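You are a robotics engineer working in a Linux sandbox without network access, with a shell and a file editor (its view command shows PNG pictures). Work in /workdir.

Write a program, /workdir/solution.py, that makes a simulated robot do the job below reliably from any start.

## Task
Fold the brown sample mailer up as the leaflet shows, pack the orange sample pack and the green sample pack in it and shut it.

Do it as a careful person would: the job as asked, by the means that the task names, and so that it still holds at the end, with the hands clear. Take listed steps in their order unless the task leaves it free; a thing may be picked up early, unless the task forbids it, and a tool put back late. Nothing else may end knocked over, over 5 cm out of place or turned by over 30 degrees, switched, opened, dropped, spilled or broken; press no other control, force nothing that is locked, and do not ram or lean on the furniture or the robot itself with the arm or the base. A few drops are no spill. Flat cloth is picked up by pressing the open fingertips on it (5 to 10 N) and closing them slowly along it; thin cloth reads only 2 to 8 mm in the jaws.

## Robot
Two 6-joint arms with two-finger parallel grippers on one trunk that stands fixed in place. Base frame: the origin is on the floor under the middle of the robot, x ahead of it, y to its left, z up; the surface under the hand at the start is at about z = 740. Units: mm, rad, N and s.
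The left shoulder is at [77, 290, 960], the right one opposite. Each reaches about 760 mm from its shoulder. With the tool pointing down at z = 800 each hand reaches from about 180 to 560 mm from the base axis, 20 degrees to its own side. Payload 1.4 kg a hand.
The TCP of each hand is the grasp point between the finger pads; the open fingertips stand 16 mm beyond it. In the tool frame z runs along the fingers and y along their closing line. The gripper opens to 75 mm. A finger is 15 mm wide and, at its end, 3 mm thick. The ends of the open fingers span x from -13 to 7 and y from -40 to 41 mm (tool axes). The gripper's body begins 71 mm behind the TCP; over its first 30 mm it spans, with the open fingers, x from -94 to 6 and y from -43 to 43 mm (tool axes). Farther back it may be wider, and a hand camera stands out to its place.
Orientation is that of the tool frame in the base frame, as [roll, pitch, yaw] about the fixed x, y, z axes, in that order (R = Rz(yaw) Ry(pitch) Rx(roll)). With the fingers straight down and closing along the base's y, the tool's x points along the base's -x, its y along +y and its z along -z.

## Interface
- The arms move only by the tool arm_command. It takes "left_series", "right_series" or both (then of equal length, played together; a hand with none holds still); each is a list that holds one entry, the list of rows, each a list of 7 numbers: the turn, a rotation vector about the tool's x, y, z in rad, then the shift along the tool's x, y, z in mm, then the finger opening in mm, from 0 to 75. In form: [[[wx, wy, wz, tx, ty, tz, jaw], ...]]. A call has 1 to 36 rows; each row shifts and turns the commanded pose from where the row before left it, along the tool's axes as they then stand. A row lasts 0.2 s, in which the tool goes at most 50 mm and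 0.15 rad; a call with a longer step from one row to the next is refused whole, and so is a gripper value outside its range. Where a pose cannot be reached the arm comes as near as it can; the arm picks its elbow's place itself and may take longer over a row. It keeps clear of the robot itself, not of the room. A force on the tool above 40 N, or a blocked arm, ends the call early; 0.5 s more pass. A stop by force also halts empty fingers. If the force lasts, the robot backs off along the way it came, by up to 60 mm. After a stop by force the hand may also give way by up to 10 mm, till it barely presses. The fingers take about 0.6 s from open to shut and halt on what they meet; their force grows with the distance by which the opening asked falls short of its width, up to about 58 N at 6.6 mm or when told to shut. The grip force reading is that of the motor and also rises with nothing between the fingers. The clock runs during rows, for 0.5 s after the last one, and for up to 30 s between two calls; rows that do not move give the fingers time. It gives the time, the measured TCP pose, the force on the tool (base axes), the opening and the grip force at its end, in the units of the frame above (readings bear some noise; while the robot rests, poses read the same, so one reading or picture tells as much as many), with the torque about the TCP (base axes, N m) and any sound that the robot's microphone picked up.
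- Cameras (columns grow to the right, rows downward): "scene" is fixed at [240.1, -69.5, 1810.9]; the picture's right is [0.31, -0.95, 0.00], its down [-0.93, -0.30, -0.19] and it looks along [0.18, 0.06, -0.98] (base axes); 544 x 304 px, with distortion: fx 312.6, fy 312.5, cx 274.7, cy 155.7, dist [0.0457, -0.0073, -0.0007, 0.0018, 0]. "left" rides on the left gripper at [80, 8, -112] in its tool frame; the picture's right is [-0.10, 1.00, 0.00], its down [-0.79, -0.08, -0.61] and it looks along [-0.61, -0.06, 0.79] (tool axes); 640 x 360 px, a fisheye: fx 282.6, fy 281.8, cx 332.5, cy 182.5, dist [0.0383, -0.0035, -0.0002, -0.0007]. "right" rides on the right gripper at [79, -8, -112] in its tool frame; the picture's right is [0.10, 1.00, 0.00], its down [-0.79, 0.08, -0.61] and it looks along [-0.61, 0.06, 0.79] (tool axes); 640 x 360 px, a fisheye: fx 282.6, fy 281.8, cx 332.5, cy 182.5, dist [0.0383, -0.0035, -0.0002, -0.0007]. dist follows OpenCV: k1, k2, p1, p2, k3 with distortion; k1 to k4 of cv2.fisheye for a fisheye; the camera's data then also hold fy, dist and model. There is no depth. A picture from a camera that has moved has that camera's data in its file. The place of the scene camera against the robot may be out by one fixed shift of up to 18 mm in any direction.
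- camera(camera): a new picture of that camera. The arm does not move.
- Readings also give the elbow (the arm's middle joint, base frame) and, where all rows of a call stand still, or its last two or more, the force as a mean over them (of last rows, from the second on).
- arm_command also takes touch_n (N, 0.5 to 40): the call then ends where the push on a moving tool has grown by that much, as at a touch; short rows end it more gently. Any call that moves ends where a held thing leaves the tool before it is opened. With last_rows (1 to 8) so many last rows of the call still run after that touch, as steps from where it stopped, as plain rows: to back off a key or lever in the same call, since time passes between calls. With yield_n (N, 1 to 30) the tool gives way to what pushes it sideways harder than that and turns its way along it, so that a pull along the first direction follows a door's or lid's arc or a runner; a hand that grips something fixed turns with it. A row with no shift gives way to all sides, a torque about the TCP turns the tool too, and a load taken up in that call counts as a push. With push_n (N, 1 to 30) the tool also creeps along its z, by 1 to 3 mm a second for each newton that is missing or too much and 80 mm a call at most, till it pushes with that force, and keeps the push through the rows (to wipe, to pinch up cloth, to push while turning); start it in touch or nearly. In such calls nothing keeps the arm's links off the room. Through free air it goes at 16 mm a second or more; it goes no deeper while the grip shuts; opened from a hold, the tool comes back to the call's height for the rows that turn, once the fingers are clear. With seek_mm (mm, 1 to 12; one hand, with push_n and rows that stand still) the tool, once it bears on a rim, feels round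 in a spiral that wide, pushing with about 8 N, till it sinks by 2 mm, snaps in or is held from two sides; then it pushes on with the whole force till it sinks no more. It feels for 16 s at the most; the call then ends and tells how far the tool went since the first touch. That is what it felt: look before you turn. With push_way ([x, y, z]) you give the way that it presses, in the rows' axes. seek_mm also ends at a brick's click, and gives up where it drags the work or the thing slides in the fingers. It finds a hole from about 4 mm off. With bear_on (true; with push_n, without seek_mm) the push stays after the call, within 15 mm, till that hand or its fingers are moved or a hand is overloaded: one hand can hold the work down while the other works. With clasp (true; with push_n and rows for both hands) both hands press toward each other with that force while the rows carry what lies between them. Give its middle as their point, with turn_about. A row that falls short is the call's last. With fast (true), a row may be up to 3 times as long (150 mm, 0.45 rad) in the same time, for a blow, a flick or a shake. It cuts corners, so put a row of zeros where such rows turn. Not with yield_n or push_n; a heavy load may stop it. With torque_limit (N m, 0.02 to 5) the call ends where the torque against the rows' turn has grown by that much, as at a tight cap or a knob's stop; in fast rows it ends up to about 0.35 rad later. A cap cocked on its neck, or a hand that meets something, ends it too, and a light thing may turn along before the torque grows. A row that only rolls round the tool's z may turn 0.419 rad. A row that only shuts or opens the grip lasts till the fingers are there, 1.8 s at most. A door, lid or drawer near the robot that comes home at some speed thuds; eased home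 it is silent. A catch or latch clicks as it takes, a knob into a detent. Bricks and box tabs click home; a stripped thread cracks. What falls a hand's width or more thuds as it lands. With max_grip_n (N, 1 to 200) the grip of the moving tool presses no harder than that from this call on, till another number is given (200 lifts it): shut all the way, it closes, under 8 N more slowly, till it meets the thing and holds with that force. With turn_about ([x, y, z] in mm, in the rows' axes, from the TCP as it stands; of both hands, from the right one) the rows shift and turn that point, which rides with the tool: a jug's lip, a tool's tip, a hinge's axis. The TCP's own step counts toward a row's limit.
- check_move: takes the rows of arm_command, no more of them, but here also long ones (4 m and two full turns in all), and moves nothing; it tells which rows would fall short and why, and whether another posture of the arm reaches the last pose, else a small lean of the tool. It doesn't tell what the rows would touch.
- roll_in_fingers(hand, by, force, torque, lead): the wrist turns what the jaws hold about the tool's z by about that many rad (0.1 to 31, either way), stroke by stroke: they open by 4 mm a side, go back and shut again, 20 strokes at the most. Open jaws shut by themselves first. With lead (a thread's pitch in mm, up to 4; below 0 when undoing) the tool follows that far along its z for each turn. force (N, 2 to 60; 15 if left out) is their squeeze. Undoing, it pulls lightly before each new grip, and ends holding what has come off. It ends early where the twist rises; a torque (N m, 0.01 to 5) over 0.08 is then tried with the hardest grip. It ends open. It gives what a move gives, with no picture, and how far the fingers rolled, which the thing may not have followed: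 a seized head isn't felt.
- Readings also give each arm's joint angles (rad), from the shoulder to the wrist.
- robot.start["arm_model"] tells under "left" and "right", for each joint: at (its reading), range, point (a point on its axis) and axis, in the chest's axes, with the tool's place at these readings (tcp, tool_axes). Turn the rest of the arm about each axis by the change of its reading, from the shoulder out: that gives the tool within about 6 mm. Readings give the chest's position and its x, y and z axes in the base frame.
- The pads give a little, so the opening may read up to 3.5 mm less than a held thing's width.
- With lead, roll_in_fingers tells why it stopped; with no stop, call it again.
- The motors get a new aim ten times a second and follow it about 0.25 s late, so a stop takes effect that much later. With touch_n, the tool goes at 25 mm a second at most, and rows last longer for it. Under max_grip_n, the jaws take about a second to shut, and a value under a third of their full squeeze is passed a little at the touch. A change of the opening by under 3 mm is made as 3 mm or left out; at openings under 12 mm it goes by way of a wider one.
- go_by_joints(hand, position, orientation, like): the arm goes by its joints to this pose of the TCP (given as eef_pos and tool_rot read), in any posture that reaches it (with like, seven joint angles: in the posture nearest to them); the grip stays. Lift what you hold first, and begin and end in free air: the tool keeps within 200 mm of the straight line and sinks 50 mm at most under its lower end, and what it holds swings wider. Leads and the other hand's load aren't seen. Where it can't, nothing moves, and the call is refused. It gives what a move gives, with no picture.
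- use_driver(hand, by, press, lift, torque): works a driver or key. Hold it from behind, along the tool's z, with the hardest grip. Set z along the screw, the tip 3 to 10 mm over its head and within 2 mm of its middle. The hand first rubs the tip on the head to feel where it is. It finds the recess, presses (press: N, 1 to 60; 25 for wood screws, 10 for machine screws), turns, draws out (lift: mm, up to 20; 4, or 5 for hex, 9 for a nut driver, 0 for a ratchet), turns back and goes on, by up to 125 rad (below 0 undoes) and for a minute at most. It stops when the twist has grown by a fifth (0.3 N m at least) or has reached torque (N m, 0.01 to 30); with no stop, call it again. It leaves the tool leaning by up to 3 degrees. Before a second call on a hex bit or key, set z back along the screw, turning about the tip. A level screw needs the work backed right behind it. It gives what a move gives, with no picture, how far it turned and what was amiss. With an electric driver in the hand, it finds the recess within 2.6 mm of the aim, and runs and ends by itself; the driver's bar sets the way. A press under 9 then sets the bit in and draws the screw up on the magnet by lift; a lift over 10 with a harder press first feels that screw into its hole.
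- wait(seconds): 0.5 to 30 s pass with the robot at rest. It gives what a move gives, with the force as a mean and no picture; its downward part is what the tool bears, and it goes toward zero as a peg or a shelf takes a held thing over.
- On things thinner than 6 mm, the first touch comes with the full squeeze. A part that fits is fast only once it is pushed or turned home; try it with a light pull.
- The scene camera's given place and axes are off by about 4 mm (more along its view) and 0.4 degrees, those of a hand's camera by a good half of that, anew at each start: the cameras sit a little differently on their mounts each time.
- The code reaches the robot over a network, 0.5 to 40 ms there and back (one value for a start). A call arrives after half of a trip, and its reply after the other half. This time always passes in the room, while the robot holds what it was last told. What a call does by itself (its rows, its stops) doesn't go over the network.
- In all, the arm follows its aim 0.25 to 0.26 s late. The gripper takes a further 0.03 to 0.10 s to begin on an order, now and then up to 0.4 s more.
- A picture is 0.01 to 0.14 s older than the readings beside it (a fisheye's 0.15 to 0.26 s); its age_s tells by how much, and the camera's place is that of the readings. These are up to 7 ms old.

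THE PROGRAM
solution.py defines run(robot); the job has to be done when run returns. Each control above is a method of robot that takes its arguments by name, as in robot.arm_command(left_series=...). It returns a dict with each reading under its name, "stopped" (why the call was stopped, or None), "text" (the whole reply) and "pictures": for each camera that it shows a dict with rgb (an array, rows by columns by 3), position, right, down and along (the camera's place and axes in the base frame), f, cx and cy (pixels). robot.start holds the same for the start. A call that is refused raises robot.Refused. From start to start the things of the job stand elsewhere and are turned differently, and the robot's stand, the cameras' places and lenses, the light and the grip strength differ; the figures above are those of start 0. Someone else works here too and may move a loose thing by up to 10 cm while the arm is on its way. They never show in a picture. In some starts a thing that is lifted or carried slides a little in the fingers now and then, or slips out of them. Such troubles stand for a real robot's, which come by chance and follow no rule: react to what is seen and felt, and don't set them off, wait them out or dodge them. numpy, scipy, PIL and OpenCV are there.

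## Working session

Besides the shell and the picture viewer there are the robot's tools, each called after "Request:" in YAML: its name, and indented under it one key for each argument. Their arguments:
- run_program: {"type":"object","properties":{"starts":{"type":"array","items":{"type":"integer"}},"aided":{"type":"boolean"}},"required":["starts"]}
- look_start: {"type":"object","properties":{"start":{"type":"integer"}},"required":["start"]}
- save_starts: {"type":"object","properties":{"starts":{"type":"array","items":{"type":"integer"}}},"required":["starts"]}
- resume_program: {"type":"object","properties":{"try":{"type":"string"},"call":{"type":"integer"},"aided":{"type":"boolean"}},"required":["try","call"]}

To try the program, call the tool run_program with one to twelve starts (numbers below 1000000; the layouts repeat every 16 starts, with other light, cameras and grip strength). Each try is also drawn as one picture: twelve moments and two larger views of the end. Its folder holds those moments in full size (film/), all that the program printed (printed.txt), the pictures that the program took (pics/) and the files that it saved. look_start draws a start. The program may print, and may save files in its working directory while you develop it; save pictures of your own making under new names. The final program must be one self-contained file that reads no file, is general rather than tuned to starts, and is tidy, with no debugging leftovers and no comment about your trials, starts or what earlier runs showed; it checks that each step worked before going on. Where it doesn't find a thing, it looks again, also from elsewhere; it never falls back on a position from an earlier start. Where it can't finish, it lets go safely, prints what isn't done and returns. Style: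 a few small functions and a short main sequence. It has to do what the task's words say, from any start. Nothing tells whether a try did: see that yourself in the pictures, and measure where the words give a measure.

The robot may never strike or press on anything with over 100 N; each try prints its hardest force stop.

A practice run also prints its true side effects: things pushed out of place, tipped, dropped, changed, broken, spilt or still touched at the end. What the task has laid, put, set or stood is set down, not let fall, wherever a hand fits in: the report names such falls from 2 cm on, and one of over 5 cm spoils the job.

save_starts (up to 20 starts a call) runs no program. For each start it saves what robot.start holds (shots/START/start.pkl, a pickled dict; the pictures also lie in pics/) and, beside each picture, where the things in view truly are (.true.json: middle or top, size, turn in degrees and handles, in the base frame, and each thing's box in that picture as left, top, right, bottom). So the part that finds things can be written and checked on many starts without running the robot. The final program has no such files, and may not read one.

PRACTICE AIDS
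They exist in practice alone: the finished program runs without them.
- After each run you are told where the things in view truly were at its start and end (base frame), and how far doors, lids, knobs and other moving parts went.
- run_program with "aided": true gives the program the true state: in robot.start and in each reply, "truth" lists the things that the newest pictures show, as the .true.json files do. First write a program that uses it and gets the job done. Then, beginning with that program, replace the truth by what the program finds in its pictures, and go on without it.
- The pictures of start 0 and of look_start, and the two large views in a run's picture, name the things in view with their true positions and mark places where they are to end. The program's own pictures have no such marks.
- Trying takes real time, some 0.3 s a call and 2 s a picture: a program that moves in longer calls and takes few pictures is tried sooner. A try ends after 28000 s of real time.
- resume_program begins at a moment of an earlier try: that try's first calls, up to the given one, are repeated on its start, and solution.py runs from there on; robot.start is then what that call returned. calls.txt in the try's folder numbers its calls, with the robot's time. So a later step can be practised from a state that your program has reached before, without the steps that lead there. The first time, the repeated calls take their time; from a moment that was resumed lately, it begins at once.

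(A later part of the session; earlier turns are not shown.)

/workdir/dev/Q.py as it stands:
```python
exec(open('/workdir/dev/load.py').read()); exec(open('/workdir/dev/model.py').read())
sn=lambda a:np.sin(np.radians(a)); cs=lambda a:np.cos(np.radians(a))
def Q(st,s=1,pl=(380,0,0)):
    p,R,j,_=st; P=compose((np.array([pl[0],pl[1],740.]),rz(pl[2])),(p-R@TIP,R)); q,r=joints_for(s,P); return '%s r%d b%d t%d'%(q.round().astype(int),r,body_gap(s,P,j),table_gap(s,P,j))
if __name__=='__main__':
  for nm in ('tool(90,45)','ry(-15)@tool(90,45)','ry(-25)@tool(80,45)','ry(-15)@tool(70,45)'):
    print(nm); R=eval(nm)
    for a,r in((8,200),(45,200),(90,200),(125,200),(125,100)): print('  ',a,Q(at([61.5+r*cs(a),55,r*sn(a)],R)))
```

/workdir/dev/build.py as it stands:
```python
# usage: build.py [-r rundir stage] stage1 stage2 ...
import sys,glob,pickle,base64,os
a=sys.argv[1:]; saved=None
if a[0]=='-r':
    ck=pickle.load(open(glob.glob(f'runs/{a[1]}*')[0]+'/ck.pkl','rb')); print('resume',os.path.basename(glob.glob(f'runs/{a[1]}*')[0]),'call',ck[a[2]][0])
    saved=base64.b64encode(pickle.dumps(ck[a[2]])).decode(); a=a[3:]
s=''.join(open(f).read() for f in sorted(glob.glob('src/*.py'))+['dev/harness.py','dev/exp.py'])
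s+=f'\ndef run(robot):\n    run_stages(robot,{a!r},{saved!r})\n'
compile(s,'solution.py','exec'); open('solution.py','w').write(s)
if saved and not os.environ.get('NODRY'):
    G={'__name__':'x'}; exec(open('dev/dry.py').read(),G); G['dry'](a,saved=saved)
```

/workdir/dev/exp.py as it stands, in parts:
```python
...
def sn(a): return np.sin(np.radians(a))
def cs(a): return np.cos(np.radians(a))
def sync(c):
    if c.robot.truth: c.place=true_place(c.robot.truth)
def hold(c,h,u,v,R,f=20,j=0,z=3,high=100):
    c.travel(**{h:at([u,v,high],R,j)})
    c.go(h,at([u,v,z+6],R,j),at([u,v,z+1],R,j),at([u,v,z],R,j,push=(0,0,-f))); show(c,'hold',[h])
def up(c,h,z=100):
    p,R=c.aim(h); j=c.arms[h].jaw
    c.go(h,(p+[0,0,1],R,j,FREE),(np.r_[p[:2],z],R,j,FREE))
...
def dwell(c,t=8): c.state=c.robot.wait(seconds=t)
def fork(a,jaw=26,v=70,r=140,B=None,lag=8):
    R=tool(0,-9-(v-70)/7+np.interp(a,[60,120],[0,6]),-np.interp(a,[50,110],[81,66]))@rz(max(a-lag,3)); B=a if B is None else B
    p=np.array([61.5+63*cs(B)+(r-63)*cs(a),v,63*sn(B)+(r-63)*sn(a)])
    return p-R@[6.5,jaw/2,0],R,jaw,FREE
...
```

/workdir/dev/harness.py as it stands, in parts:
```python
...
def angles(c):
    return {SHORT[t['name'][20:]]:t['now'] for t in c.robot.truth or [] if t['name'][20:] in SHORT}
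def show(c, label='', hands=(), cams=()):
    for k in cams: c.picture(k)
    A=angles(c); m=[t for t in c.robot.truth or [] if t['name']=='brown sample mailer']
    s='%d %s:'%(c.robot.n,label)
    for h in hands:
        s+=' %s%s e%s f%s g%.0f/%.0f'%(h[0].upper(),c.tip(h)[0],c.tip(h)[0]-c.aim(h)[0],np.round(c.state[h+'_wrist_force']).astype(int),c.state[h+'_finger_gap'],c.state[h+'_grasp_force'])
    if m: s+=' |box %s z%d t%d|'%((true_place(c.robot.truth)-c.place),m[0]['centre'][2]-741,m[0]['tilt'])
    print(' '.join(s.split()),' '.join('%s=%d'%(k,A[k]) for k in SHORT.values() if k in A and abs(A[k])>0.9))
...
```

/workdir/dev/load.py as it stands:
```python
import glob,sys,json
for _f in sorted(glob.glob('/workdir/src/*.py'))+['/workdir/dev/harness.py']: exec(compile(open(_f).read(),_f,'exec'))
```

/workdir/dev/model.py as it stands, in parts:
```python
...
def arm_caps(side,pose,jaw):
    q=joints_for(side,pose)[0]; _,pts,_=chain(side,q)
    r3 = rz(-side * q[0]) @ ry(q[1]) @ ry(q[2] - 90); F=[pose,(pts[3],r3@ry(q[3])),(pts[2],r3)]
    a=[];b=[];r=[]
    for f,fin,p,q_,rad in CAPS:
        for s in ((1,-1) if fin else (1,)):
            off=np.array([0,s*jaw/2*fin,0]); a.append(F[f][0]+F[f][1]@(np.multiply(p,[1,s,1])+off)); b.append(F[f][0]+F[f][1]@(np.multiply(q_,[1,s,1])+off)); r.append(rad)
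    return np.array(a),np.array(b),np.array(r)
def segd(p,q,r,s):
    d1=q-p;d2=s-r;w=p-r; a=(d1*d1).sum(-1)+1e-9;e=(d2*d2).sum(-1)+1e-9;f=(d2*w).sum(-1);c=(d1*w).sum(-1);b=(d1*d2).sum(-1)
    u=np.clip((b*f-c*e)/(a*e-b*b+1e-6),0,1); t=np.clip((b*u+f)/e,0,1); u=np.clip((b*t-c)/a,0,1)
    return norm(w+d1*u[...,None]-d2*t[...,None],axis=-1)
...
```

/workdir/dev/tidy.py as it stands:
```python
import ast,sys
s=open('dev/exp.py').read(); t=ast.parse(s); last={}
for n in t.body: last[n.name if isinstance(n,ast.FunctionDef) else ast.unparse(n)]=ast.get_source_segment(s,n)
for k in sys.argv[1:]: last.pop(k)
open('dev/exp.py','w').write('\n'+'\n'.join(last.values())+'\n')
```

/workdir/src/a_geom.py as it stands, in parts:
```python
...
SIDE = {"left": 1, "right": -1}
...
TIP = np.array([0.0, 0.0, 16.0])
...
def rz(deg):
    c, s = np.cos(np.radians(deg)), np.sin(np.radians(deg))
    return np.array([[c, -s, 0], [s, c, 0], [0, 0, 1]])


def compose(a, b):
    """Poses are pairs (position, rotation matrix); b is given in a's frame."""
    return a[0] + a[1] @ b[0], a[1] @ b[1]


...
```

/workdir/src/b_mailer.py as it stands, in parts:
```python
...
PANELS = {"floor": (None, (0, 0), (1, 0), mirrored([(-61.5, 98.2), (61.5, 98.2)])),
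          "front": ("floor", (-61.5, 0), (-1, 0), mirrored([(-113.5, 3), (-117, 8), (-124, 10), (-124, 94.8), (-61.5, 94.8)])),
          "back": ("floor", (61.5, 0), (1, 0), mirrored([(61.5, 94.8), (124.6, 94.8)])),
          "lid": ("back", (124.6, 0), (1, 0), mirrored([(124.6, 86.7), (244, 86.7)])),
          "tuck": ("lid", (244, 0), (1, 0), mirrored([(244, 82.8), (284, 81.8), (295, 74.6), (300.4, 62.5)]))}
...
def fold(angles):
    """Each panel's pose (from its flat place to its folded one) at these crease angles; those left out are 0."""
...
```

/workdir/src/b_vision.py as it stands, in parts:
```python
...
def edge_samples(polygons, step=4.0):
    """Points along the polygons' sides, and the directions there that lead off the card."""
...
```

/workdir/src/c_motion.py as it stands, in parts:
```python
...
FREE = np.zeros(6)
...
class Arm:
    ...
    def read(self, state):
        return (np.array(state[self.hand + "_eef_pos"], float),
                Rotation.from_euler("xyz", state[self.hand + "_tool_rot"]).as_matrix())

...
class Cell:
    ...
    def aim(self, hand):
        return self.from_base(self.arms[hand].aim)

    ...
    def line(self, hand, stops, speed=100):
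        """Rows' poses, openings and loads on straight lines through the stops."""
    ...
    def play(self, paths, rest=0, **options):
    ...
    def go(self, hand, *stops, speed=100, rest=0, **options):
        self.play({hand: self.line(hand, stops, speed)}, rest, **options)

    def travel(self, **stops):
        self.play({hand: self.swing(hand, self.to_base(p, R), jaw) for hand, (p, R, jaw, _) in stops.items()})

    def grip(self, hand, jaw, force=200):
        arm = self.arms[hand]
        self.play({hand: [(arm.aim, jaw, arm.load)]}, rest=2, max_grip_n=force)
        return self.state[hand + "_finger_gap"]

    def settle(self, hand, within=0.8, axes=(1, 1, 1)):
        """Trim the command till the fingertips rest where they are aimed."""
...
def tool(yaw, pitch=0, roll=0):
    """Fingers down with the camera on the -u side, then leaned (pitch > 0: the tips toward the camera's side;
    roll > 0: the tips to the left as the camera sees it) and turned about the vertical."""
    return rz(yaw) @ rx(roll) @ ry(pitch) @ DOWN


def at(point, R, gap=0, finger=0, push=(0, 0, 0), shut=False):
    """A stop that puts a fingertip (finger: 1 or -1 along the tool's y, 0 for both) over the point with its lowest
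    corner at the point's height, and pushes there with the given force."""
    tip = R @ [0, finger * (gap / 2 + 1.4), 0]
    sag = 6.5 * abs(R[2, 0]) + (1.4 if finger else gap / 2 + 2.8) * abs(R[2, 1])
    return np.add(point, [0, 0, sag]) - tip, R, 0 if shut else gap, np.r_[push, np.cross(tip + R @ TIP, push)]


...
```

Request:
resume_program:
  try: "057_start15"
  call: 95
  aided: true

```text
start 15: the program ran to its end; ended at 206 s after 26 calls; force stops 0; side effects: none; picture: runs/058_start15/film.png
truly, at the start (base frame, mm): brown sample mailer middle [391.0, 93.0, 741.0], turned -108.0 degrees; orange sample pack middle [458.0, 483.0, 749.0], turned 11.0 degrees; brown sample mailer inside top [394.0, 92.0, 743.0], turned -108.0 degrees; green sample pack middle [363.0, -279.0, 749.0], turned 155.0 degrees; brown sample mailer right inner wall middle [331.0, -96.0, 741.0], turned to 0.0 degrees (shut 90.0, open 0.0); brown sample mailer right wall top middle [341.0, -64.0, 741.0], turned to 0.0 degrees (shut 90.0, open 0.0); brown sample mailer right outer wall middle [352.0, -31.0, 741.0], turned to 0.0 degrees (shut 90.0, open 0.0); brown sample mailer left front ear middle [340.0, 238.0, 741.0], turned to -0.0 degrees (shut 90.0, open 0.0); brown sample mailer right front ear middle [266.0, 4.0, 741.0], turned to -0.0 degrees (shut 90.0, open 0.0); brown sample mailer right back ear middle [441.0, -51.0, 741.0], turned to 0.0 degrees (shut 90.0, open 0.0); brown sample mailer left outer wall middle [430.0, 217.0, 741.0], turned to 0.0 degrees (shut 90.0, open 0.0); brown sample mailer front wall middle [302.0, 121.0, 741.0], turned to 0.0 degrees (shut 90.0, open 0.0); brown sample mailer left wall top middle [440.0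, 251.0, 741.0], turned to 0.0 degrees (shut 90.0, open 0.0); brown sample mailer left inner wall middle [451.0, 283.0, 741.0], turned to 0.0 degrees (shut 90.0, open 0.0); brown sample mailer right lid wing middle [534.0, -68.0, 741.0], turned to 0.0 degrees (shut 90.0, open 0.0); brown sample mailer left back ear middle [515.0, 183.0, 741.0], turned to 0.0 degrees (shut 90.0, open 0.0)
truly, at the end (base frame, mm): brown sample mailer middle [294.0, 32.0, 742.0], turned -99.0 degrees; orange sample pack middle [458.0, 483.0, 749.0], turned 11.0 degrees; brown sample mailer inside top [298.0, 31.0, 743.0], turned -99.0 degrees; green sample pack middle [364.0, -279.0, 749.0], turned 155.0 degrees; brown sample mailer right lid wing middle [400.0, -97.0, 848.0], turned to 0.0 degrees (shut 90.0, open 0.0); brown sample mailer left lid wing middle [434.0, 121.0, 848.0], turned to 0.6 degrees (shut 90.0, open 0.0); brown sample mailer right back ear middle [352.0, -101.0, 767.0], turned to -1.2 degrees (shut 90.0, open 0.0); brown sample mailer tuck flap middle [461.0, 5.0, 923.0], turned to 0.1 degrees (shut 90.0, open 0.0); brown sample mailer lid middle [417.0, 12.0, 847.0], turned to 0.2 degrees (shut 90.0, open 0.0); brown sample mailer left back ear middle [389.0, 141.0, 767.0], turned to 0.0 degrees (shut 90.0, open 0.0); brown sample mailer back wall middle [371.0, 20.0, 769.0], turned to 59.1 degrees (shut 90.0, open 0.0); brown sample mailer left inner wall middle [325.0, 228.0, 748.0], turned to 13.4 degrees (shut 90.0, open 0.0); brown sample mailer right inner wall middle [263.0, -164.0, 749.0], turned to 13.4 degrees (shut 90.0, open 0.0); brown sample mailer right wall top middle [268.0, -131.0, 742.0], turned to 0.4 degrees (shut 90.0, open 0.0); brown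 sample mailer right outer wall middle [274.0, -97.0, 741.0], turned to -0.0 degrees (shut 90.0, open 0.0); brown sample mailer left wall top middle [320.0, 194.0, 742.0], turned to -0.8 degrees (shut 90.0, open 0.0)
truly, parts that move: brown sample mailer right inner wall turns from 90 (shut) to 0 (open) degrees: 0 at the start, 0 to 13.4 on the way, 13.4 at the end; brown sample mailer right wall top turns from 90 (shut) to 0 (open) degrees: 0 at the start, -0.2 to 1.2 on the way, 0.4 at the end; brown sample mailer right outer wall turns from 90 (shut) to 0 (open) degrees: 0 at the start, 0 to 2.2 on the way, -0 at the end; brown sample mailer left front ear turns from 90 (shut) to 0 (open) degrees: -0 at the start, -0 to 0.1 on the way, 0.1 at the end; brown sample mailer right front ear turns from 90 (shut) to 0 (open) degrees: -0 at the start, -0 to 1.4 on the way, 1.4 at the end; brown sample mailer right back ear turns from 90 (shut) to 0 (open) degrees: 0 at the start, -1.4 to 0 on the way, -1.2 at the end; brown sample mailer left outer wall turns from 90 (shut) to 0 (open) degrees: 0 at the start, 0 to 0.8 on the way, 0.1 at the end; brown sample mailer front wall turns from 90 (shut) to 0 (open) degrees: 0 at the start, 0 to 20.7 on the way, 11.1 at the end
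== back2 call 95 t 163.1
98 hold: R[ -26.8 -157.4 -0.8] e[-6.8 -4.4 -8.7] f[-4 -3 32] g58/0 |box [-0.5 -0.4 -0.2] z1 t0| Ri=13 F=11 B=45 lid=1 Lw=2
100 100: L[ 25.8 68. 141.9] e[ 1.8 1.3 -1.2] f[ 4 1 -2] g27/0 |box [-0.3 -0.3 0.3] z6 t3| Ro=2 Rt=1 Ri=13 B=97 RFe=1 RBe=-1 lid=5 Lw=1
102 130: L[-43.1 72.4 102.7] e[-0.1 2.6 -3. ] f[2 0 0] g27/0 |box [-0.5 0.7 0.2] z1 t0| Ri=13 RFe=1 RBe=-1 lid=5 Lw=1
104 free: R[ -13.5 -198.5 79.2] e[5.5 4.1 1.2] f[ 1 0 -2] g58/0 |box [-1.5 0.7 1.2] z1 t0| Ri=13 RBe=-1 lid=5 Lw=1
111 above: R[ 30.3 -16.2 51.8] e[-1.6 -1.2 -1.6] f[ 4 2 -1] g0/43 |box [-6.8 1.7 3.2] z1 t0| F=11 B=124 RBe=-1 lid=5 Lw=1
113 144: R[ 10.7 -30.5 20.8] e[-11.2 -15.5 -14.6] f[1 0 2] g0/43 |box [-49.9 -0.8 -2.9] z1 t0| B=113 RBe=-1 lid=1 Lw=1
115 156: R[ 1.1 -33.6 7.8] e[-15.3 -18.6 -18.5] f[0 0 1] g0/43 |box [-86.8 -1.8 -4. ] z1 t0| Li=13 B=99 RBe=-1 lid=2
117 dwelt: R[ 0.6 -33.7 7.2] e[-15.8 -18.7 -19.1] f[ 1 -1 1] g0/43 |box [-103.5 -0.8 -3.8] z0 t0| Li=13 B=92 RBe=-1 lid=2
120 out: |box [-102.4 4.5 -5.6] z1 t0| Li=13 Ri=13 B=59 RBe=-1
121 after back2: |box [-102.4 4.5 -5.6] z1 t0| Li=13 Ri=13 B=59 RBe=-1
```

```bash
cd /workdir && cat >> dev/exp.py <<'EOF'
def back2(c):
    h='right'; up(c,h,60); R=tool(88,-50); c.angles.update(back=48)
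    sync(c); hold(c,h,-20,-153,R,22,58,high=70); sync(c); h='left'
    c.go(h,*[fork(a) for a in range(45,136,5)],fork(143,B=138),speed=90); dwell(c,5); show(c,'over',[h],[h,'right']); c.angles.update(back=138)
    h='right'; p=c.aim(h)[0]; c.go(h,(p+[0,0,2],R,58,FREE),(p+[0,-50,70],R,58,FREE)); show(c,'free',[h],[h]); R=tool(90,-25,-5)
    P=lambda b,dz=0,f=0: at([61.5+54*cs(b)+1.5*sn(b),-15,3+54*sn(b)+dz],R,0,0,(-f*0.15,0,-f))
    c.travel(right=at([50,-200,110],R)); c.go(h,P(135,50),P(136,6)); c.settle(h,1); show(c,'above',[h],[h])
    for b0,b1 in ((138,146),(146,156)):
        B=np.linspace(b0,b1,6); c.play({h:c.line(h,[P(b,0,np.interp(b,[138,146],[4,13])) for b in B]),'left':c.line('left',[fork(np.interp(b,[140,156],[140,115]),B=b) for b in B])},rest=2); show(c,b1,[h],[h])
    dwell(c); show(c,'dwelt',[h],[h])
    c.play({h:c.line(h,[P(140),P(120,10),P(115,60),at([70,-170,110],R)]),'left':c.line('left',[fork(115,B=140),fork(112,B=120)])})
    c.go('left',*[fork(a,40,B=a+15) for a in range(105,74,-10)],fork(75,40,190,B=90)); c.angles.update(back=90); show(c,'out',[],['left'])
EOF
python3 dev/build.py -r 057 back1 back2
```

```text
resume 057_start15 call 95
over {rooml: 0, lfin:lid: -2, lfin:left wing: -4}
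146 {rooml: 1, lfin:lid: -4, lfin:left wing: 1, rfin:back: -2, rfin:lid: -3}
156 {lfin:lid: -3, lfin:tuck: 0, lfin:left wing: -2, rfin:back: -4, rfin:lid: -4}
out {rfin:back: -3, rfin:lid: -4}
time 41
```

Request:
resume_program:
  try: "057_start15"
  call: 95
  aided: true

```text
start 15: the program ran to its end; ended at 211 s after 26 calls; force stops 0; side effects: none; picture: runs/059_start15/film.png
truly, at the start (base frame, mm): brown sample mailer middle [391.0, 93.0, 741.0], turned -108.0 degrees; orange sample pack middle [458.0, 483.0, 749.0], turned 11.0 degrees; brown sample mailer inside top [394.0, 92.0, 743.0], turned -108.0 degrees; green sample pack middle [363.0, -279.0, 749.0], turned 155.0 degrees; brown sample mailer right inner wall middle [331.0, -96.0, 741.0], turned to 0.0 degrees (shut 90.0, open 0.0); brown sample mailer right wall top middle [341.0, -64.0, 741.0], turned to 0.0 degrees (shut 90.0, open 0.0); brown sample mailer right outer wall middle [352.0, -31.0, 741.0], turned to 0.0 degrees (shut 90.0, open 0.0); brown sample mailer left front ear middle [340.0, 238.0, 741.0], turned to -0.0 degrees (shut 90.0, open 0.0); brown sample mailer right front ear middle [266.0, 4.0, 741.0], turned to -0.0 degrees (shut 90.0, open 0.0); brown sample mailer right back ear middle [441.0, -51.0, 741.0], turned to 0.0 degrees (shut 90.0, open 0.0); brown sample mailer left outer wall middle [430.0, 217.0, 741.0], turned to 0.0 degrees (shut 90.0, open 0.0); brown sample mailer front wall middle [302.0, 121.0, 741.0], turned to 0.0 degrees (shut 90.0, open 0.0); brown sample mailer left wall top middle [440.0, 251.0, 741.0], turned to 0.0 degrees (shut 90.0, open 0.0); brown sample mailer left inner wall middle [451.0, 283.0,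 741.0], turned to 0.0 degrees (shut 90.0, open 0.0); brown sample mailer right lid wing middle [534.0, -68.0, 741.0], turned to 0.0 degrees (shut 90.0, open 0.0); brown sample mailer left back ear middle [515.0, 183.0, 741.0], turned to 0.0 degrees (shut 90.0, open 0.0)
truly, at the end (base frame, mm): brown sample mailer middle [318.0, 34.0, 741.0], turned -98.0 degrees; orange sample pack middle [458.0, 483.0, 749.0], turned 11.0 degrees; brown sample mailer inside top [322.0, 34.0, 743.0], turned -98.0 degrees; green sample pack middle [364.0, -279.0, 749.0], turned 155.0 degrees; brown sample mailer right lid wing middle [408.0, -90.0, 857.0], turned to 0.0 degrees (shut 90.0, open 0.0); brown sample mailer left lid wing middle [439.0, 129.0, 857.0], turned to -0.0 degrees (shut 90.0, open 0.0); brown sample mailer right back ear middle [373.0, -97.0, 769.0], turned to -1.2 degrees (shut 90.0, open 0.0); brown sample mailer left back ear middle [407.0, 145.0, 769.0], turned to -1.2 degrees (shut 90.0, open 0.0); brown sample mailer lid middle [423.0, 19.0, 856.0], turned to 0.4 degrees (shut 90.0, open 0.0); brown sample mailer tuck flap middle [454.0, 15.0, 938.0], turned to 0.0 degrees (shut 90.0, open 0.0); brown sample mailer left inner wall middle [346.0, 231.0, 748.0], turned to 13.4 degrees (shut 90.0, open 0.0); brown sample mailer left wall top middle [341.0, 197.0, 742.0], turned to -0.8 degrees (shut 90.0, open 0.0); brown sample mailer right inner wall middle [290.0, -162.0, 749.0], turned to 13.4 degrees (shut 90.0, open 0.0); brown sample mailer right wall top middle [295.0, -129.0, 742.0], turned to 0.3 degrees (shut 90.0, open 0.0); brown sample mailer right outer wall middle [300.0, -95.0, 741.0], turned to -0.0 degrees (shut 90.0, open 0.0); brown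 sample mailer left outer wall middle [336.0, 163.0, 742.0], turned to 0.1 degrees (shut 90.0, open 0.0)
truly, parts that move: brown sample mailer right inner wall turns from 90 (shut) to 0 (open) degrees: 0 at the start, 0 to 13.4 on the way, 13.4 at the end; brown sample mailer right wall top turns from 90 (shut) to 0 (open) degrees: 0 at the start, -0.2 to 0.4 on the way, 0.3 at the end; brown sample mailer right outer wall turns from 90 (shut) to 0 (open) degrees: 0 at the start, 0 to 0.7 on the way, -0 at the end; brown sample mailer left front ear turns from 90 (shut) to 0 (open) degrees: -0 at the start, -0 to 0.1 on the way, 0.1 at the end; brown sample mailer right front ear turns from 90 (shut) to 0 (open) degrees: -0 at the start, -0 to 1.4 on the way, 1.4 at the end; brown sample mailer right back ear turns from 90 (shut) to 0 (open) degrees: 0 at the start, -2.2 to 0 on the way, -1.2 at the end; brown sample mailer left outer wall turns from 90 (shut) to 0 (open) degrees: 0 at the start, 0 to 0.6 on the way, 0.1 at the end; brown sample mailer front wall turns from 90 (shut) to 0 (open) degrees: 0 at the start, 0 to 11.1 on the way, 11.1 at the end
== back2 call 95 t 163.1
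98 hold: R[ -26.8 -157.4 -0.8] e[-6.8 -4.4 -8.7] f[-4 -3 32] g58/0 |box [-0.5 -0.4 -0.2] z1 t0| Ri=13 F=11 B=45 lid=1 Lw=2
102 over: L[-56.6 72.8 83.3] e[ 4. 1.5 -0.7] f[1 0 1] g27/1 |box [-0.5 0.7 0.2] z1 t0| Ri=13 RFe=1 LBe=-2 RBe=-2 lid=8 Lw=1
104 free: R[ -12.1 -202.6 77.6] e[ 6.9 0.1 -0.3] f[ 0 1 -2] g58/0 |box [-0.4 0.3 0.3] z1 t0| Ri=13 F=11 LBe=-2 RBe=-2 lid=8 Lw=1
111 above: R[ 21.7 -16.7 47.9] e[-2. -1.7 -1.6] f[ 4 2 -1] g0/43 |box [-0.8 0.2 0.5] z1 t0| F=11 B=135 LBe=-2 RBe=-2 lid=8 Lw=1
113 146: R[ -1.7 -33.5 15.8] e[-19.2 -18.5 -20.4] f[-2 -3 3] g0/43 |box [-54.4 0.8 -6.6] z0 t0| Li=13 B=121 LBe=-1 RBe=-1 lid=1 Lw=1
115 156: R[-10.3 -37.3 7.1] e[-23. -22.3 -20.8] f[-1 0 1] g0/43 |box [-68.6 -0.4 -8. ] z0 t0| Li=13 B=112 LBe=-1 RBe=-1 lid=1
117 dwelt: R[-10.4 -36.9 6.7] e[-23.2 -21.9 -21.2] f[ 0 -2 2] g0/43 |box [-68.6 -0.4 -8. ] z0 t0| Li=13 B=112 LBe=-1 RBe=-1 lid=1
120 out: |box [-78.5 7.2 -4.9] z0 t0| Li=13 Ri=13 B=68 LBe=-1 RBe=-1
121 after back2: |box [-78.5 7.2 -4.9] z0 t0| Li=13 Ri=13 B=68 LBe=-1 RBe=-1
```

```bash
cd /workdir && cat >> dev/exp.py <<'EOF'
def back2(c):
    h='right'; up(c,h,60); R=tool(88,-50); c.angles.update(back=48)
    sync(c); hold(c,h,-20,-153,R,22,58,high=70); sync(c); h='left'
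    c.go(h,*[fork(a) for a in range(45,136,5)],fork(143,8,B=138,lag=0),speed=90); c.grip(h,0,10); show(c,'over',[h],[h,'right']); c.angles.update(back=138)
    h='right'; p=c.aim(h)[0]; c.go(h,(p+[0,0,2],R,58,FREE),(p+[0,-50,70],R,58,FREE)); show(c,'free',[h],[h]); R=tool(90,-14,-3)
    P=lambda b,dz=0,f=0: at([61.5+54*cs(b)+1.5*sn(b),-15,3+54*sn(b)+dz],R,0,0,(0,0,-f))
    c.travel(right=at([50,-200,110],R)); c.go(h,P(135,50),P(136,6)); c.settle(h,1); show(c,'above',[h],[h])
    for b0,b1 in ((136,141),(141,146),(146,156)):
        B=np.linspace(b0,b1,6); c.play({h:c.line(h,[P(b,0,np.interp(b,[138,146],[3,10])) for b in B]),'left':c.line('left',[fork(np.interp(b,[144,156],[143,125]),0,B=b,lag=0) for b in B])},rest=2); show(c,b1,[h,'left'],[h])
    dwell(c); show(c,'dwelt',[h],[h]); c.grip('left',30)
    c.play({h:c.line(h,[P(140),P(120,10),P(115,60),at([70,-170,110],R)]),'left':c.line('left',[fork(120,30,B=140),fork(112,30,B=120)])})
    c.go('left',*[fork(a,40,B=a+10) for a in range(105,74,-10)],fork(75,40,190,B=90)); c.angles.update(back=90); show(c,'out',[],['left'])
EOF
sed -i 's/-np.interp(a,\[50,110\],\[81,66\])/-np.interp(a,[50,110,140],[81,68,66])/; s/np.interp(a,\[60,120\],\[0,6\])/np.interp(a,[60,140],[0,12])/' dev/exp.py
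python3 dev/build.py -r 057 back1 back2
```

```text
resume 057_start15 call 95
over {rooml: 0, lfin:lid: -2, lfin:left wing: -4}
141 {rooml: 0, lfin:lid: -4, lfin:left wing: -4, rfin:back: -1, rfin:lid: 1}
146 {rooml: 0, lfin:lid: -3, lfin:left wing: -4, rfin:back: -2, rfin:lid: -3}
156 {rooml: 0, lfin:lid: -3, lfin:left wing: -4, rfin:back: -3, rfin:lid: -4}
out {rooml: 0, lfin:lid: -4, lfin:left wing: -4, rfin:back: -3, rfin:lid: -4}
time 41
```

Request:
resume_program:
  try: "057_start15"
  call: 95
  aided: true

```text
start 15: the program ran to its end; ended at 169 s after 3 calls; force stops 0; side effects: sample mailer right side is still touched; sample mailer right roll is still touched; sample pack green is still touched; sample mailer left dust is still touched; picture: runs/060_start15/film.png
truly, at the start (base frame, mm): brown sample mailer middle [391.0, 93.0, 741.0], turned -108.0 degrees; orange sample pack middle [458.0, 483.0, 749.0], turned 11.0 degrees; brown sample mailer inside top [394.0, 92.0, 743.0], turned -108.0 degrees; green sample pack middle [363.0, -279.0, 749.0], turned 155.0 degrees; brown sample mailer right inner wall middle [331.0, -96.0, 741.0], turned to 0.0 degrees (shut 90.0, open 0.0); brown sample mailer right wall top middle [341.0, -64.0, 741.0], turned to 0.0 degrees (shut 90.0, open 0.0); brown sample mailer right outer wall middle [352.0, -31.0, 741.0], turned to 0.0 degrees (shut 90.0, open 0.0); brown sample mailer left front ear middle [340.0, 238.0, 741.0], turned to -0.0 degrees (shut 90.0, open 0.0); brown sample mailer right front ear middle [266.0, 4.0, 741.0], turned to -0.0 degrees (shut 90.0, open 0.0); brown sample mailer right back ear middle [441.0, -51.0, 741.0], turned to 0.0 degrees (shut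 90.0, open 0.0); brown sample mailer left outer wall middle [430.0, 217.0, 741.0], turned to 0.0 degrees (shut 90.0, open 0.0); brown sample mailer front wall middle [302.0, 121.0, 741.0], turned to 0.0 degrees (shut 90.0, open 0.0); brown sample mailer left wall top middle [440.0, 251.0, 741.0], turned to 0.0 degrees (shut 90.0, open 0.0); brown sample mailer left inner wall middle [451.0, 283.0, 741.0], turned to 0.0 degrees (shut 90.0, open 0.0); brown sample mailer right lid wing middle [534.0, -68.0, 741.0], turned to 0.0 degrees (shut 90.0, open 0.0); brown sample mailer left back ear middle [515.0, 183.0, 741.0], turned to 0.0 degrees (shut 90.0, open 0.0)
truly, at the end (base frame, mm): brown sample mailer middle [396.0, 27.0, 742.0], turned -93.0 degrees; orange sample pack middle [458.0, 483.0, 749.0], turned 11.0 degrees; brown sample mailer inside top [400.0, 27.0, 744.0], turned -93.0 degrees; green sample pack middle [364.0, -279.0, 749.0], turned 155.0 degrees; brown sample mailer right wall top middle [388.0, -137.0, 741.0], turned to 0.2 degrees (shut 90.0, open 0.0); brown sample mailer right inner wall middle [386.0, -171.0, 749.0], turned to 13.4 degrees (shut 90.0, open 0.0); brown sample mailer right outer wall middle [390.0, -102.0, 741.0], turned to 0.4 degrees (shut 90.0, open 0.0); brown sample mailer left lid wing middle [548.0, 130.0, 833.0], turned to 2.6 degrees (shut 90.0, open 0.0); brown sample mailer lid middle [543.0, 19.0, 831.0], turned to 1.9 degrees (shut 90.0, open 0.0); brown sample mailer right front ear middle [299.0, -90.0, 747.0], turned to 0.0 degrees (shut 90.0, open 0.0); brown sample mailer tuck flap middle [602.0, 16.0, 895.0], turned to 0.0 degrees (shut 90.0, open 0.0); brown sample mailer right back ear middle [473.0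, -99.0, 763.0], turned to 0.0 degrees (shut 90.0, open 0.0); brown sample mailer left back ear middle [485.0, 145.0, 765.0], turned to 0.0 degrees (shut 90.0, open 0.0); brown sample mailer back wall middle [480.0, 23.0, 765.0], turned to 45.2 degrees (shut 90.0, open 0.0); brown sample mailer front wall middle [304.0, 32.0, 748.0], turned to 11.1 degrees (shut 90.0, open 0.0); brown sample mailer right lid wing middle [538.0, -91.0, 831.0], turned to 0.0 degrees (shut 90.0, open 0.0)
truly, parts that move: brown sample mailer right inner wall turns from 90 (shut) to 0 (open) degrees: 0 at the start, 0 to 13.4 on the way, 13.4 at the end; brown sample mailer right wall top turns from 90 (shut) to 0 (open) degrees: 0 at the start, -0.2 to 0.2 on the way, 0.2 at the end; brown sample mailer right outer wall turns from 90 (shut) to 0 (open) degrees: 0 at the start, 0 to 0.7 on the way, 0.4 at the end; brown sample mailer left front ear turns from 90 (shut) to 0 (open) degrees: -0 at the start, -0 to 0.1 on the way, 0.1 at the end; brown sample mailer right front ear turns from 90 (shut) to 0 (open) degrees: -0 at the start, -0 to -0 on the way, 0 at the end; brown sample mailer right back ear turns from 90 (shut) to 0 (open) degrees: 0 at the start, 0 to 0 on the way, 0 at the end; brown sample mailer left outer wall turns from 90 (shut) to 0 (open) degrees: 0 at the start, 0 to 0.6 on the way, 0.5 at the end; brown sample mailer front wall turns from 90 (shut) to 0 (open) degrees: 0 at the start, 0 to 11.1 on the way, 11.1 at the end
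== back2 call 95 t 163.1
98 hold: R[ -27.1 -157.6 -1. ] e[-7.1 -4.6 -9. ] f[-2 -2 29] g58/0 |box [-0.5 -0.4 -0.2] z1 t0| Ri=13 F=11 B=45 lid=1 Lw=2
LIMIT left [  10.   18.  138.   15.   24. -124.] -5.8 [-53.  71.  94.]
Traceback (most recent call last):
  File "solution.py", line 565, in run_stages
    eval(name if '(' in name else name+'(c)')
    ~~~~^^^^^^^^^^^^^^^^^^^^^^^^^^^^^^^^^^^^^
  File "<string>", line 1, in <module>
  File "solution.py", line 759, in back2
    c.go(h,*[fork(a) for a in range(45,136,5)],fork(143,8,B=138,lag=0),speed=90); c.grip(h,0,10); show(c,'over',[h],[h,'right']); c.angles.update(back=138)
    ~~~~^^^^^^^^^^^^^^^^^^^^^^^^^^^^^^^^^^^^^^^^^^^^^^^^^^^^^^^^^^^^^^^^^^^^^^^^
  File "solution.py", line 420, in go
    self.play({hand: self.line(hand, stops, speed)}, rest, **options)
    ~~~~~~~~~^^^^^^^^^^^^^^^^^^^^^^^^^^^^^^^^^^^^^^^^^^^^^^^^^^^^^^^^
  File "solution.py", line 401, in play
    raise Failed("the %s hand does not reach there" % hand)
<run_path>.Failed: the left hand does not reach there
```

```bash
cd /workdir && sed -i 's/np.interp(a,\[60,140\],\[0,12\])/np.interp(a,[60,140],[0,8])/' dev/exp.py
python3 dev/build.py -r 057 back1 back2; cat > /tmp/b.py <<'EOF'
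__name__='x'; exec(open('/workdir/dev/Q.py').read())
for pl in ((380,0,0),(396,27,-3)):
  for nm in ('tool(0,-3,-66)','tool(0,-1,-66)','tool(0,-3,-58)','tool(0,-6,-58)','tool(0,-8,-50)'):
    R0=eval(nm)
    for a,rot in((141,143),):
        R=R0@rz(rot); r=140; p=np.array([61.5+r*cs(a),72,r*sn(a)])-R@[6.5,0,0]
        print(nm,'  ',a,Q((p,R,0,0),1,pl))
EOF
python3 /tmp/b.py
```

```text
resume 057_start15 call 95
over {rooml: 0, lfin:lid: -2, lfin:left wing: -4}
141 {rooml: 0, lfin:lid: -4, lfin:tuck: 2, lfin:left wing: -4, rfin:back: -1, rfin:lid: 1}
146 {rooml: 0, lfin:lid: -4, lfin:tuck: 1, lfin:left wing: -3, rfin:back: -2, rfin:lid: -3}
156 {rooml: 0, lfin:lid: -4, lfin:tuck: 1, lfin:left wing: -4, rfin:back: -3, rfin:lid: -4}
out {lfin:lid: -3, lfin:tuck: 1, lfin:left wing: -4, rfin:back: -3, rfin:lid: -4}
time 41
tool(0,-3,-66)    141 [ 19  14 155 -30  32 -99] r18 b62 t81
tool(0,-1,-66)    141 [  18   14  153  -24   30 -103] r14 b65 t80
tool(0,-3,-58)    141 [  22    9  152  -16   40 -102] r15 b66 t101
tool(0,-6,-58)    141 [ 24   8 155 -22  43 -98] r19 b61 t102
tool(0,-8,-50)    141 [ 29   4 152 -14  53 -98] r20 b60 t119
tool(0,-3,-66)    141 [  10   17  146   -4   26 -120] r-2 b84 t81
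tool(0,-1,-66)    141 [  10   18  143    3   25 -125] r-7 b88 t80
tool(0,-3,-58)    141 [  13   12  144    3   35 -120] r-1 b87 t101
tool(0,-6,-58)    141 [  14   11  148   -5   36 -114] r3 b82 t102
tool(0,-8,-50)    141 [  19    6  147   -2   46 -112] r6 b80 t119
```

```bash
cd /workdir && cat >> dev/exp.py <<'EOF'
def back2(c):
    h='right'; up(c,h,60); R=tool(88,-45); c.angles.update(back=48)
    sync(c); hold(c,h,-20,-156,R,22,58,high=70); sync(c); h='left'
    c.go(h,*[fork(a) for a in range(45,126,5)],speed=90); dwell(c,4); show(c,'over',[h],[h])
    c.go(h,*[fork(a,40) for a in range(120,59,-10)],fork(60,40,170),speed=150); show(c,'out',[h],[h]); c.angles.update(back=72)
    def P(b,f=0,v=None,off=0):
        r=np.interp(b,[60,100],[56,50]); v=v or np.interp(b,[100,140],[70,45])
        R=tool(0,np.interp(b,[80,130],[-8,0])-max(v-70,0)/7,-np.interp(b,[95,135],[80,12]))
        p=np.array([61.5+r*cs(b)+(1.5+off)*sn(b),v,1.5+r*sn(b)-(1.5+off)*cs(b)])
        return p-R@[6.5,0,0],R,0,np.r_[0,0,-f,0,0,0]
    c.go(h,P(58,0,175),P(58)); show(c,'behind',[h],[h])
    for b0,b1 in ((60,100),(100,135),(135,145),(145,155)):
        c.go(h,*[P(b,np.interp(b,[120,138,150],[0,3,13])) for b in range(b0,b1+1,5)],speed=50,rest=2); show(c,b1,[h],[h]); c.angles.update(back=b1)
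    dwell(c); show(c,'dwelt',[h],[h]); c.angles.update(back=92)
    c.go(h,*[P(b,off=6) for b in range(150,69,-10)],P(70,0,180,6)); show(c,'out',[],['left']); up(c,'right',80)
EOF
python3 dev/build.py -r 057 back1 back2
```

```text
resume 057_start15 call 95
over {lfin:lid: -2, lfin:left wing: -4}
100 {lfin:back: -3, lfin:lid: -1, lfin:left back ear: -5, lfin:left wing: -2}
135 {lfin:back: -4, lfin:lid: -9, lfin:left back ear: -1, lfin:left wing: -9, lbody:left wing: -10, lbody:lid: -10, lcam:tuck: 1}
145 {lfin:back: -1}
155 {lfin:back: -1}
out {lfin:back: -4, lbody:lid: -17, lbody:tuck: -18, lfin:left back ear: -3, lbody:left wing: -11, lfin:lid: -3, lfin:left wing: -6}
time 46
```

```bash
cd /workdir && cat >> dev/Q.py <<'EOF'
GRID={}
for _n,(_,_,_,_o) in PANELS.items():
    _o=np.array(_o,np.float32); _g=[(u,v,1.5) for u in np.arange(-130,305,5.) for v in np.arange(-230,231,5.) if cv2.pointPolygonTest(_o,(u,v),False)>0]
    GRID[_n]=np.r_[np.array(_g).reshape(-1,3),edge_samples([_o.astype(float)],3)[0]-[0,0,1.5]]
def C(st,ang,s=1,pl=(380,0,0),lim=6):
    p,R,j,_=st; F=(np.array([pl[0],pl[1],740.]),rz(pl[2])); a,b,rad=arm_caps(s,compose(F,(p-R@TIP,R)),j); out={}
    for n,q in fold(ang).items():
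        if not n: continue
        q=compose(F,q); x=GRID[n]@q[1].T+q[0]; D=segd(a[:,None],b[:,None],x[None],x[None])-rad[:,None]; k=D.min(1).argmin()
        if D.min()<lim: out[('fin' if k<6 else 'cam' if k in(11,12) else 'body')+':'+n]=int(round(D.min()))
    return Q(st,s,pl)+' '+str(out).replace("'",'')
EOF
cat > /tmp/b.py <<'EOF'
__name__='x'; exec(open('/workdir/dev/Q.py').read())
def P(b,f=0,v=None,off=0):
    r=np.interp(b,[60,100],[54,50]); v=v or np.interp(b,[110,140],[72,50])
    R=tool(0,np.interp(b,[70,110],[-8,0])-max(v-72,0)/7,-np.interp(b,[100,115,138],[80,68,12]))
    p=np.array([61.5+r*cs(b)+(1.5+off)*sn(b),v,1.5+r*sn(b)-(1.5+off)*cs(b)])
    return p-R@[6.5,0,0],R,0,np.r_[0,0,-f,0,0,0]
print(C(P(58),{'back':72}))
for b in (72,80,90,100,110,120,130,140,155): print(b,C(P(b),{'back':b,'left back ear':min(0,-(b-137)*3.3)},pl=(396,27,-3)))
EOF
python3 /tmp/b.py
```

```text
[  6  62 102 -38  17  54] r14 b192 t19 {fin:left back ear: 1}
72 [  3  63  93 -12  12  36] r10 b207 t24 {fin:back: -1, fin:lid: 2, fin:left back ear: -5, fin:left wing: 1}
80 [ 3 62 92 -5 12 30] r9 b204 t25 {fin:back: 1, fin:lid: 4, fin:left back ear: -5, fin:left wing: 3}
90 [ 3 63 89  6 11 22] r8 b199 t25 {fin:back: 3, fin:lid: 6, fin:left back ear: -5, fin:left wing: 6}
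100 [ 3 64 86 18 10 13] r8 b195 t24 {fin:back: 4, fin:left back ear: -4}
110 [ 4 62 84 31 18  4] r16 b191 t36 {fin:back: 4, fin:left back ear: 5}
120 [ 8 53 89 30 35  9] r32 b182 t61 {fin:back: 4}
130 [16 48 87 38 59 16] r50 b175 t88 {fin:back: 3}
140 [24 50 79 47 79 22] r40 b169 t96 {fin:back: 4}
155 [25 49 82 44 79 22] r43 b159 t85 {fin:back: 2}
```

```bash
cd /workdir && python3 - <<'EOF'
s=open('dev/exp.py').read()
s=s.replace("r=np.interp(b,[60,100],[56,50]); v=v or np.interp(b,[100,140],[70,45])","r=np.interp(b,[60,100],[54,50]); v=v or np.interp(b,[110,140],[72,50])")
s=s.replace("R=tool(0,np.interp(b,[80,130],[-8,0])-max(v-70,0)/7,-np.interp(b,[95,135],[80,12]))","R=tool(0,np.interp(b,[70,110],[-8,0])-max(v-72,0)/7,-np.interp(b,[100,115,138],[80,68,12]))")
open('dev/exp.py','w').write(s)
EOF
NODRY=1 python3 dev/build.py -r 057 back1 back2
```

```text
resume 057_start15 call 95
```

Request:
resume_program:
  try: "057_start15"
  call: 95
  aided: true

```text
start 15: the program ran to its end; ended at 213 s after 24 calls; force stops 0; side effects: none; picture: runs/061_start15/film.png
truly, at the start (base frame, mm): brown sample mailer middle [391.0, 93.0, 741.0], turned -108.0 degrees; orange sample pack middle [458.0, 483.0, 749.0], turned 11.0 degrees; brown sample mailer inside top [394.0, 92.0, 743.0], turned -108.0 degrees; green sample pack middle [363.0, -279.0, 749.0], turned 155.0 degrees; brown sample mailer right inner wall middle [331.0, -96.0, 741.0], turned to 0.0 degrees (shut 90.0, open 0.0); brown sample mailer right wall top middle [341.0, -64.0, 741.0], turned to 0.0 degrees (shut 90.0, open 0.0); brown sample mailer right outer wall middle [352.0, -31.0, 741.0], turned to 0.0 degrees (shut 90.0, open 0.0); brown sample mailer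 left front ear middle [340.0, 238.0, 741.0], turned to -0.0 degrees (shut 90.0, open 0.0); brown sample mailer right front ear middle [266.0, 4.0, 741.0], turned to -0.0 degrees (shut 90.0, open 0.0); brown sample mailer right back ear middle [441.0, -51.0, 741.0], turned to 0.0 degrees (shut 90.0, open 0.0); brown sample mailer left outer wall middle [430.0, 217.0, 741.0], turned to 0.0 degrees (shut 90.0, open 0.0); brown sample mailer front wall middle [302.0, 121.0, 741.0], turned to 0.0 degrees (shut 90.0, open 0.0); brown sample mailer left wall top middle [440.0, 251.0, 741.0], turned to 0.0 degrees (shut 90.0, open 0.0); brown sample mailer left inner wall middle [451.0, 283.0, 741.0], turned to 0.0 degrees (shut 90.0, open 0.0); brown sample mailer right lid wing middle [534.0, -68.0, 741.0], turned to 0.0 degrees (shut 90.0, open 0.0); brown sample mailer left back ear middle [515.0, 183.0, 741.0], turned to 0.0 degrees (shut 90.0, open 0.0)
truly, at the end (base frame, mm): brown sample mailer middle [390.0, 30.0, 742.0], turned -90.0 degrees; orange sample pack middle [458.0, 483.0, 749.0], turned 11.0 degrees; brown sample mailer inside top [394.0, 30.0, 743.0], turned -90.0 degrees; green sample pack middle [363.0, -279.0, 749.0], turned 155.0 degrees; brown sample mailer left back ear middle [460.0, 152.0, 771.0], turned to 1.2 degrees (shut 90.0, open 0.0); brown sample mailer right inner wall middle [389.0, -169.0, 749.0], turned to 13.4 degrees (shut 90.0, open 0.0); brown sample mailer right wall top middle [389.0, -135.0, 741.0], turned to -0.0 degrees (shut 90.0, open 0.0); brown sample mailer right outer wall middle [389.0, -100.0, 742.0], turned to -0.0 degrees (shut 90.0, open 0.0); brown sample mailer left lid wing middle [493.0, 139.0, 858.0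], turned to -6.1 degrees (shut 90.0, open 0.0); brown sample mailer left inner wall middle [391.0, 228.0, 748.0], turned to 13.2 degrees (shut 90.0, open 0.0); brown sample mailer left wall top middle [391.0, 195.0, 742.0], turned to -0.9 degrees (shut 90.0, open 0.0); brown sample mailer right front ear middle [298.0, -92.0, 748.0], turned to 1.1 degrees (shut 90.0, open 0.0); brown sample mailer right back ear middle [460.0, -93.0, 770.0], turned to -1.3 degrees (shut 90.0, open 0.0); brown sample mailer left outer wall middle [390.0, 160.0, 742.0], turned to 0.2 degrees (shut 90.0, open 0.0); brown sample mailer right lid wing middle [489.0, -81.0, 859.0], turned to -0.6 degrees (shut 90.0, open 0.0); brown sample mailer back wall middle [460.0, 29.0, 772.0], turned to 73.8 degrees (shut 90.0, open 0.0)
truly, parts that move: brown sample mailer right inner wall turns from 90 (shut) to 0 (open) degrees: 0 at the start, 0 to 13.4 on the way, 13.4 at the end; brown sample mailer right wall top turns from 90 (shut) to 0 (open) degrees: 0 at the start, -0.2 to 0 on the way, -0 at the end; brown sample mailer right outer wall turns from 90 (shut) to 0 (open) degrees: 0 at the start, 0 to 1.1 on the way, -0 at the end; brown sample mailer left front ear turns from 90 (shut) to 0 (open) degrees: -0 at the start, -0 to 0.1 on the way, 0.1 at the end; brown sample mailer right front ear turns from 90 (shut) to 0 (open) degrees: -0 at the start, -0 to 1.1 on the way, 1.1 at the end; brown sample mailer right back ear turns from 90 (shut) to 0 (open) degrees: 0 at the start, -1.3 to 0 on the way, -1.3 at the end; brown sample mailer left outer wall turns from 90 (shut) to 0 (open) degrees: 0 at the start, 0 to 0.6 on the way, 0.2 at the end; brown sample mailer front wall turns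 from 90 (shut) to 0 (open) degrees: 0 at the start, 0 to 11.2 on the way, 11.2 at the end
== back2 call 95 t 163.1
98 hold: R[ -27.4 -160. 0.1] e[-7.4 -4. -7.4] f[-5 -7 28] g57/0 |box [-0.6 0.3 0. ] z1 t1| Ri=13 F=11 B=45 lid=1 Lw=2
101 over: L[-29.9 70.6 113.9] e[ 3.5 1.2 -0.4] f[ 4 -1 -1] g27/0 |box [-3.4 1. 1. ] z1 t0| Ri=13 lid=5 Lw=1
103 out: L[118.5 161.1 134.5] e[-2.2 -1. -3. ] f[ 4 0 -2] g39/0 |box [-3.4 1. 1. ] z1 t0| Li=13 Ri=13 lid=1 Lw=1
105 behind: L[99.9 74.4 46.9] e[2.1 1.5 0.3] f[-3 0 2] g0/43 |box [-3.9 1.5 1.5] z3 t1| Li=13 Ro=1 Ri=13 B=63 LBe=1 lid=1 Lw=1
107 100: L[63.3 73.8 50.6] e[ 2.5 1.6 -0.4] f[-2 -1 3] g0/43 |box [-3.9 1.5 1.5] z1 t0| Li=13 Ri=13 B=94 LBe=2
109 135: L[42.6 56.3 34.9] e[ 8.9 2.6 -3. ] f[-2 2 2] g0/43 |box [-6.9 1.1 2.7] z1 t0| Ri=13 B=114 RFe=1 LBe=1 RBe=-1 Lw=-7
111 145: L[39.9 55.3 26.3] e[12. 5.3 -5.1] f[ 4 2 10] g0/42 |box [-6.9 1.1 2.7] z0 t0| Ri=13 B=122 RFe=1 LBe=1 RBe=-1 lid=-8 Lw=-7
113 155: L[38. 56.3 19.2] e[14.7 6.3 -4.8] f[ 4 2 15] g0/43 |box [-6.9 1.1 2.7] z0 t0| Ri=13 B=131 RFe=1 RBe=-1 lid=-16 Lw=-7
115 dwelt: L[38. 56.7 18.9] e[14.7 6.7 -5.1] f[ 4 3 15] g0/43 |box [-7.2 1.3 2.9] z0 t0| Ri=13 B=132 RFe=1 RBe=-1 lid=-16 Lw=-7
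117 out: |box [-7.2 1.6 2.9] z1 t0| Li=13 Ri=13 F=11 RFe=1 LBe=1 RBe=-1 Lw=-6
119 after back2: |box [-6.9 1.4 2.7] z1 t0| Li=13 Ri=13 B=73 RFe=1 LBe=1 RBe=-1 Lw=-6
```

```bash
cd /workdir && cat >> dev/exp.py <<'EOF'
def behind(b,r,v,roll,f=0,off=0):
    R=tool(0,-roll/5-max(v-60,0)/10,-roll); p=np.array([61.5+r*cs(b)+(1.5+off)*sn(b),v,1.5+r*sn(b)-(1.5+off)*cs(b)])
    return p-R@[np.interp(b,[90,120],[6.5,6.5]),0,0],R,0,np.r_[-min(f,4)*0.4,0,-f,0,0,0]
def back2(c):
    h='right'; up(c,h,60); R=tool(88,-45); c.angles.update(back=48)
    sync(c); hold(c,h,-20,-156,R,22,58,high=70); sync(c); h='left'
    c.go(h,fork(40,40),fork(40,40,170),behind(42,205,150,65),behind(36,200,110,65),behind(36,200,55,65)); show(c,'behind',[h],[h])
    c.go(h,*[behind(b,np.interp(b,[90,135],[200,170]),np.interp(b,[100,135],[55,20]),np.interp(b,[85,130],[65,12])) for b in range(40,136,5)],speed=110); show(c,'over',[h],[h]); c.angles.update(back=135)
    c.go(h,behind(136,90,-20,12,2),behind(137,54,-30,12,4),speed=60,rest=2); show(c,'slid',[h],[h])
    for b0,b1 in ((140,145),(150,155)):
        c.go(h,*[behind(b,54,-30,12,np.interp(b,[137,150],[4,13])) for b in range(b0,b1+1,5)],speed=30,rest=2); show(c,b1,[h],[h]); c.angles.update(back=b1)
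    dwell(c); show(c,'dwelt',[h],[h]); c.angles.update(back=92)
    c.go(h,behind(135,60,-30,12),behind(130,170,20,12),*[behind(b,200,55,np.interp(b,[85,130],[65,12])) for b in range(120,69,-10)],behind(70,200,150,65),speed=150); show(c,'out',[],['left','scene']); up(c,'right',80)
EOF
python3 dev/tidy.py front_hard back_arc; python3 dev/build.py -r 057 back1 back2
```

```text
resume 057_start15 call 95
behind {rooml: 0}
over {rooml: 0, lfin:tuck: -3}
slid {lfin:back: 2, lfin:lid: 1}
145 {lfin:back: -3}
155 {lfin:back: -3}
out {lfin:back: 2, lbody:lid: -28, lbody:tuck: -30, lfin:tuck: -3}
time 35
```

```bash
cd /workdir && cat > dev/e.py <<'EOF'
# e.py place hand 'angles' expr...
__name__='x'; exec(open('/workdir/dev/Q.py').read()); exec(open('/workdir/dev/exp.py').read())
pl=eval(sys.argv[1]); s=SIDE[sys.argv[2]]; A=eval(sys.argv[3])
for e in sys.argv[4:]: print(e,C(eval(e),A,s,pl))
EOF
python3 dev/e.py 396,27,-3 left '{"back":46}' 'behind(42,205,150,65)' 'behind(36,200,110,65)' 'behind(36,200,55,65)' 'behind(36,200,55,80)' 'behind(36,200,110,80)' 'behind(45,200,55,65)' 'behind(60,200,55,65)'
```

```text
behind(42,205,150,65) [-4 65 52 29 28 28] r26 b281 t136 {}
behind(36,200,110,65) [ 0 75 36 36 29 29] r9 b261 t117 {}
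behind(36,200,55,65) [ 6 86 14 48 29 31] r-7 b233 t117 {}
behind(36,200,55,80) [ 4 76 51 -8 20 59] r17 b256 t90 {}
behind(36,200,110,80) [ -1  71  61 -13  19  59] r17 b264 t90 {}
behind(45,200,55,65) [ 6 72 36 39 29 31] r10 b267 t141 {fin:tuck: -3}
behind(60,200,55,65) [ 6 55 62 29 30 31] r27 b292 t173 {}
```

```bash
cd /workdir && sed -i 's/behind(42,205,150,65),behind(36,200,110,65),behind(36,200,55,65)/behind(42,205,150,78),behind(36,200,110,78),behind(36,200,55,78)/; s/np.interp(b,\[85,130\],\[65,12\])/np.interp(b,[50,85,130],[78,65,12])/g' dev/exp.py && python3 dev/build.py -r 057 back1 back2
```

```text
resume 057_start15 call 95
over {lfin:tuck: -3}
slid {lfin:back: 2, lfin:lid: 1}
145 {lfin:back: -3}
155 {lfin:back: -3}
out {lfin:back: 2, lbody:lid: -28, lbody:tuck: -30, lfin:tuck: -3}
time 35
```

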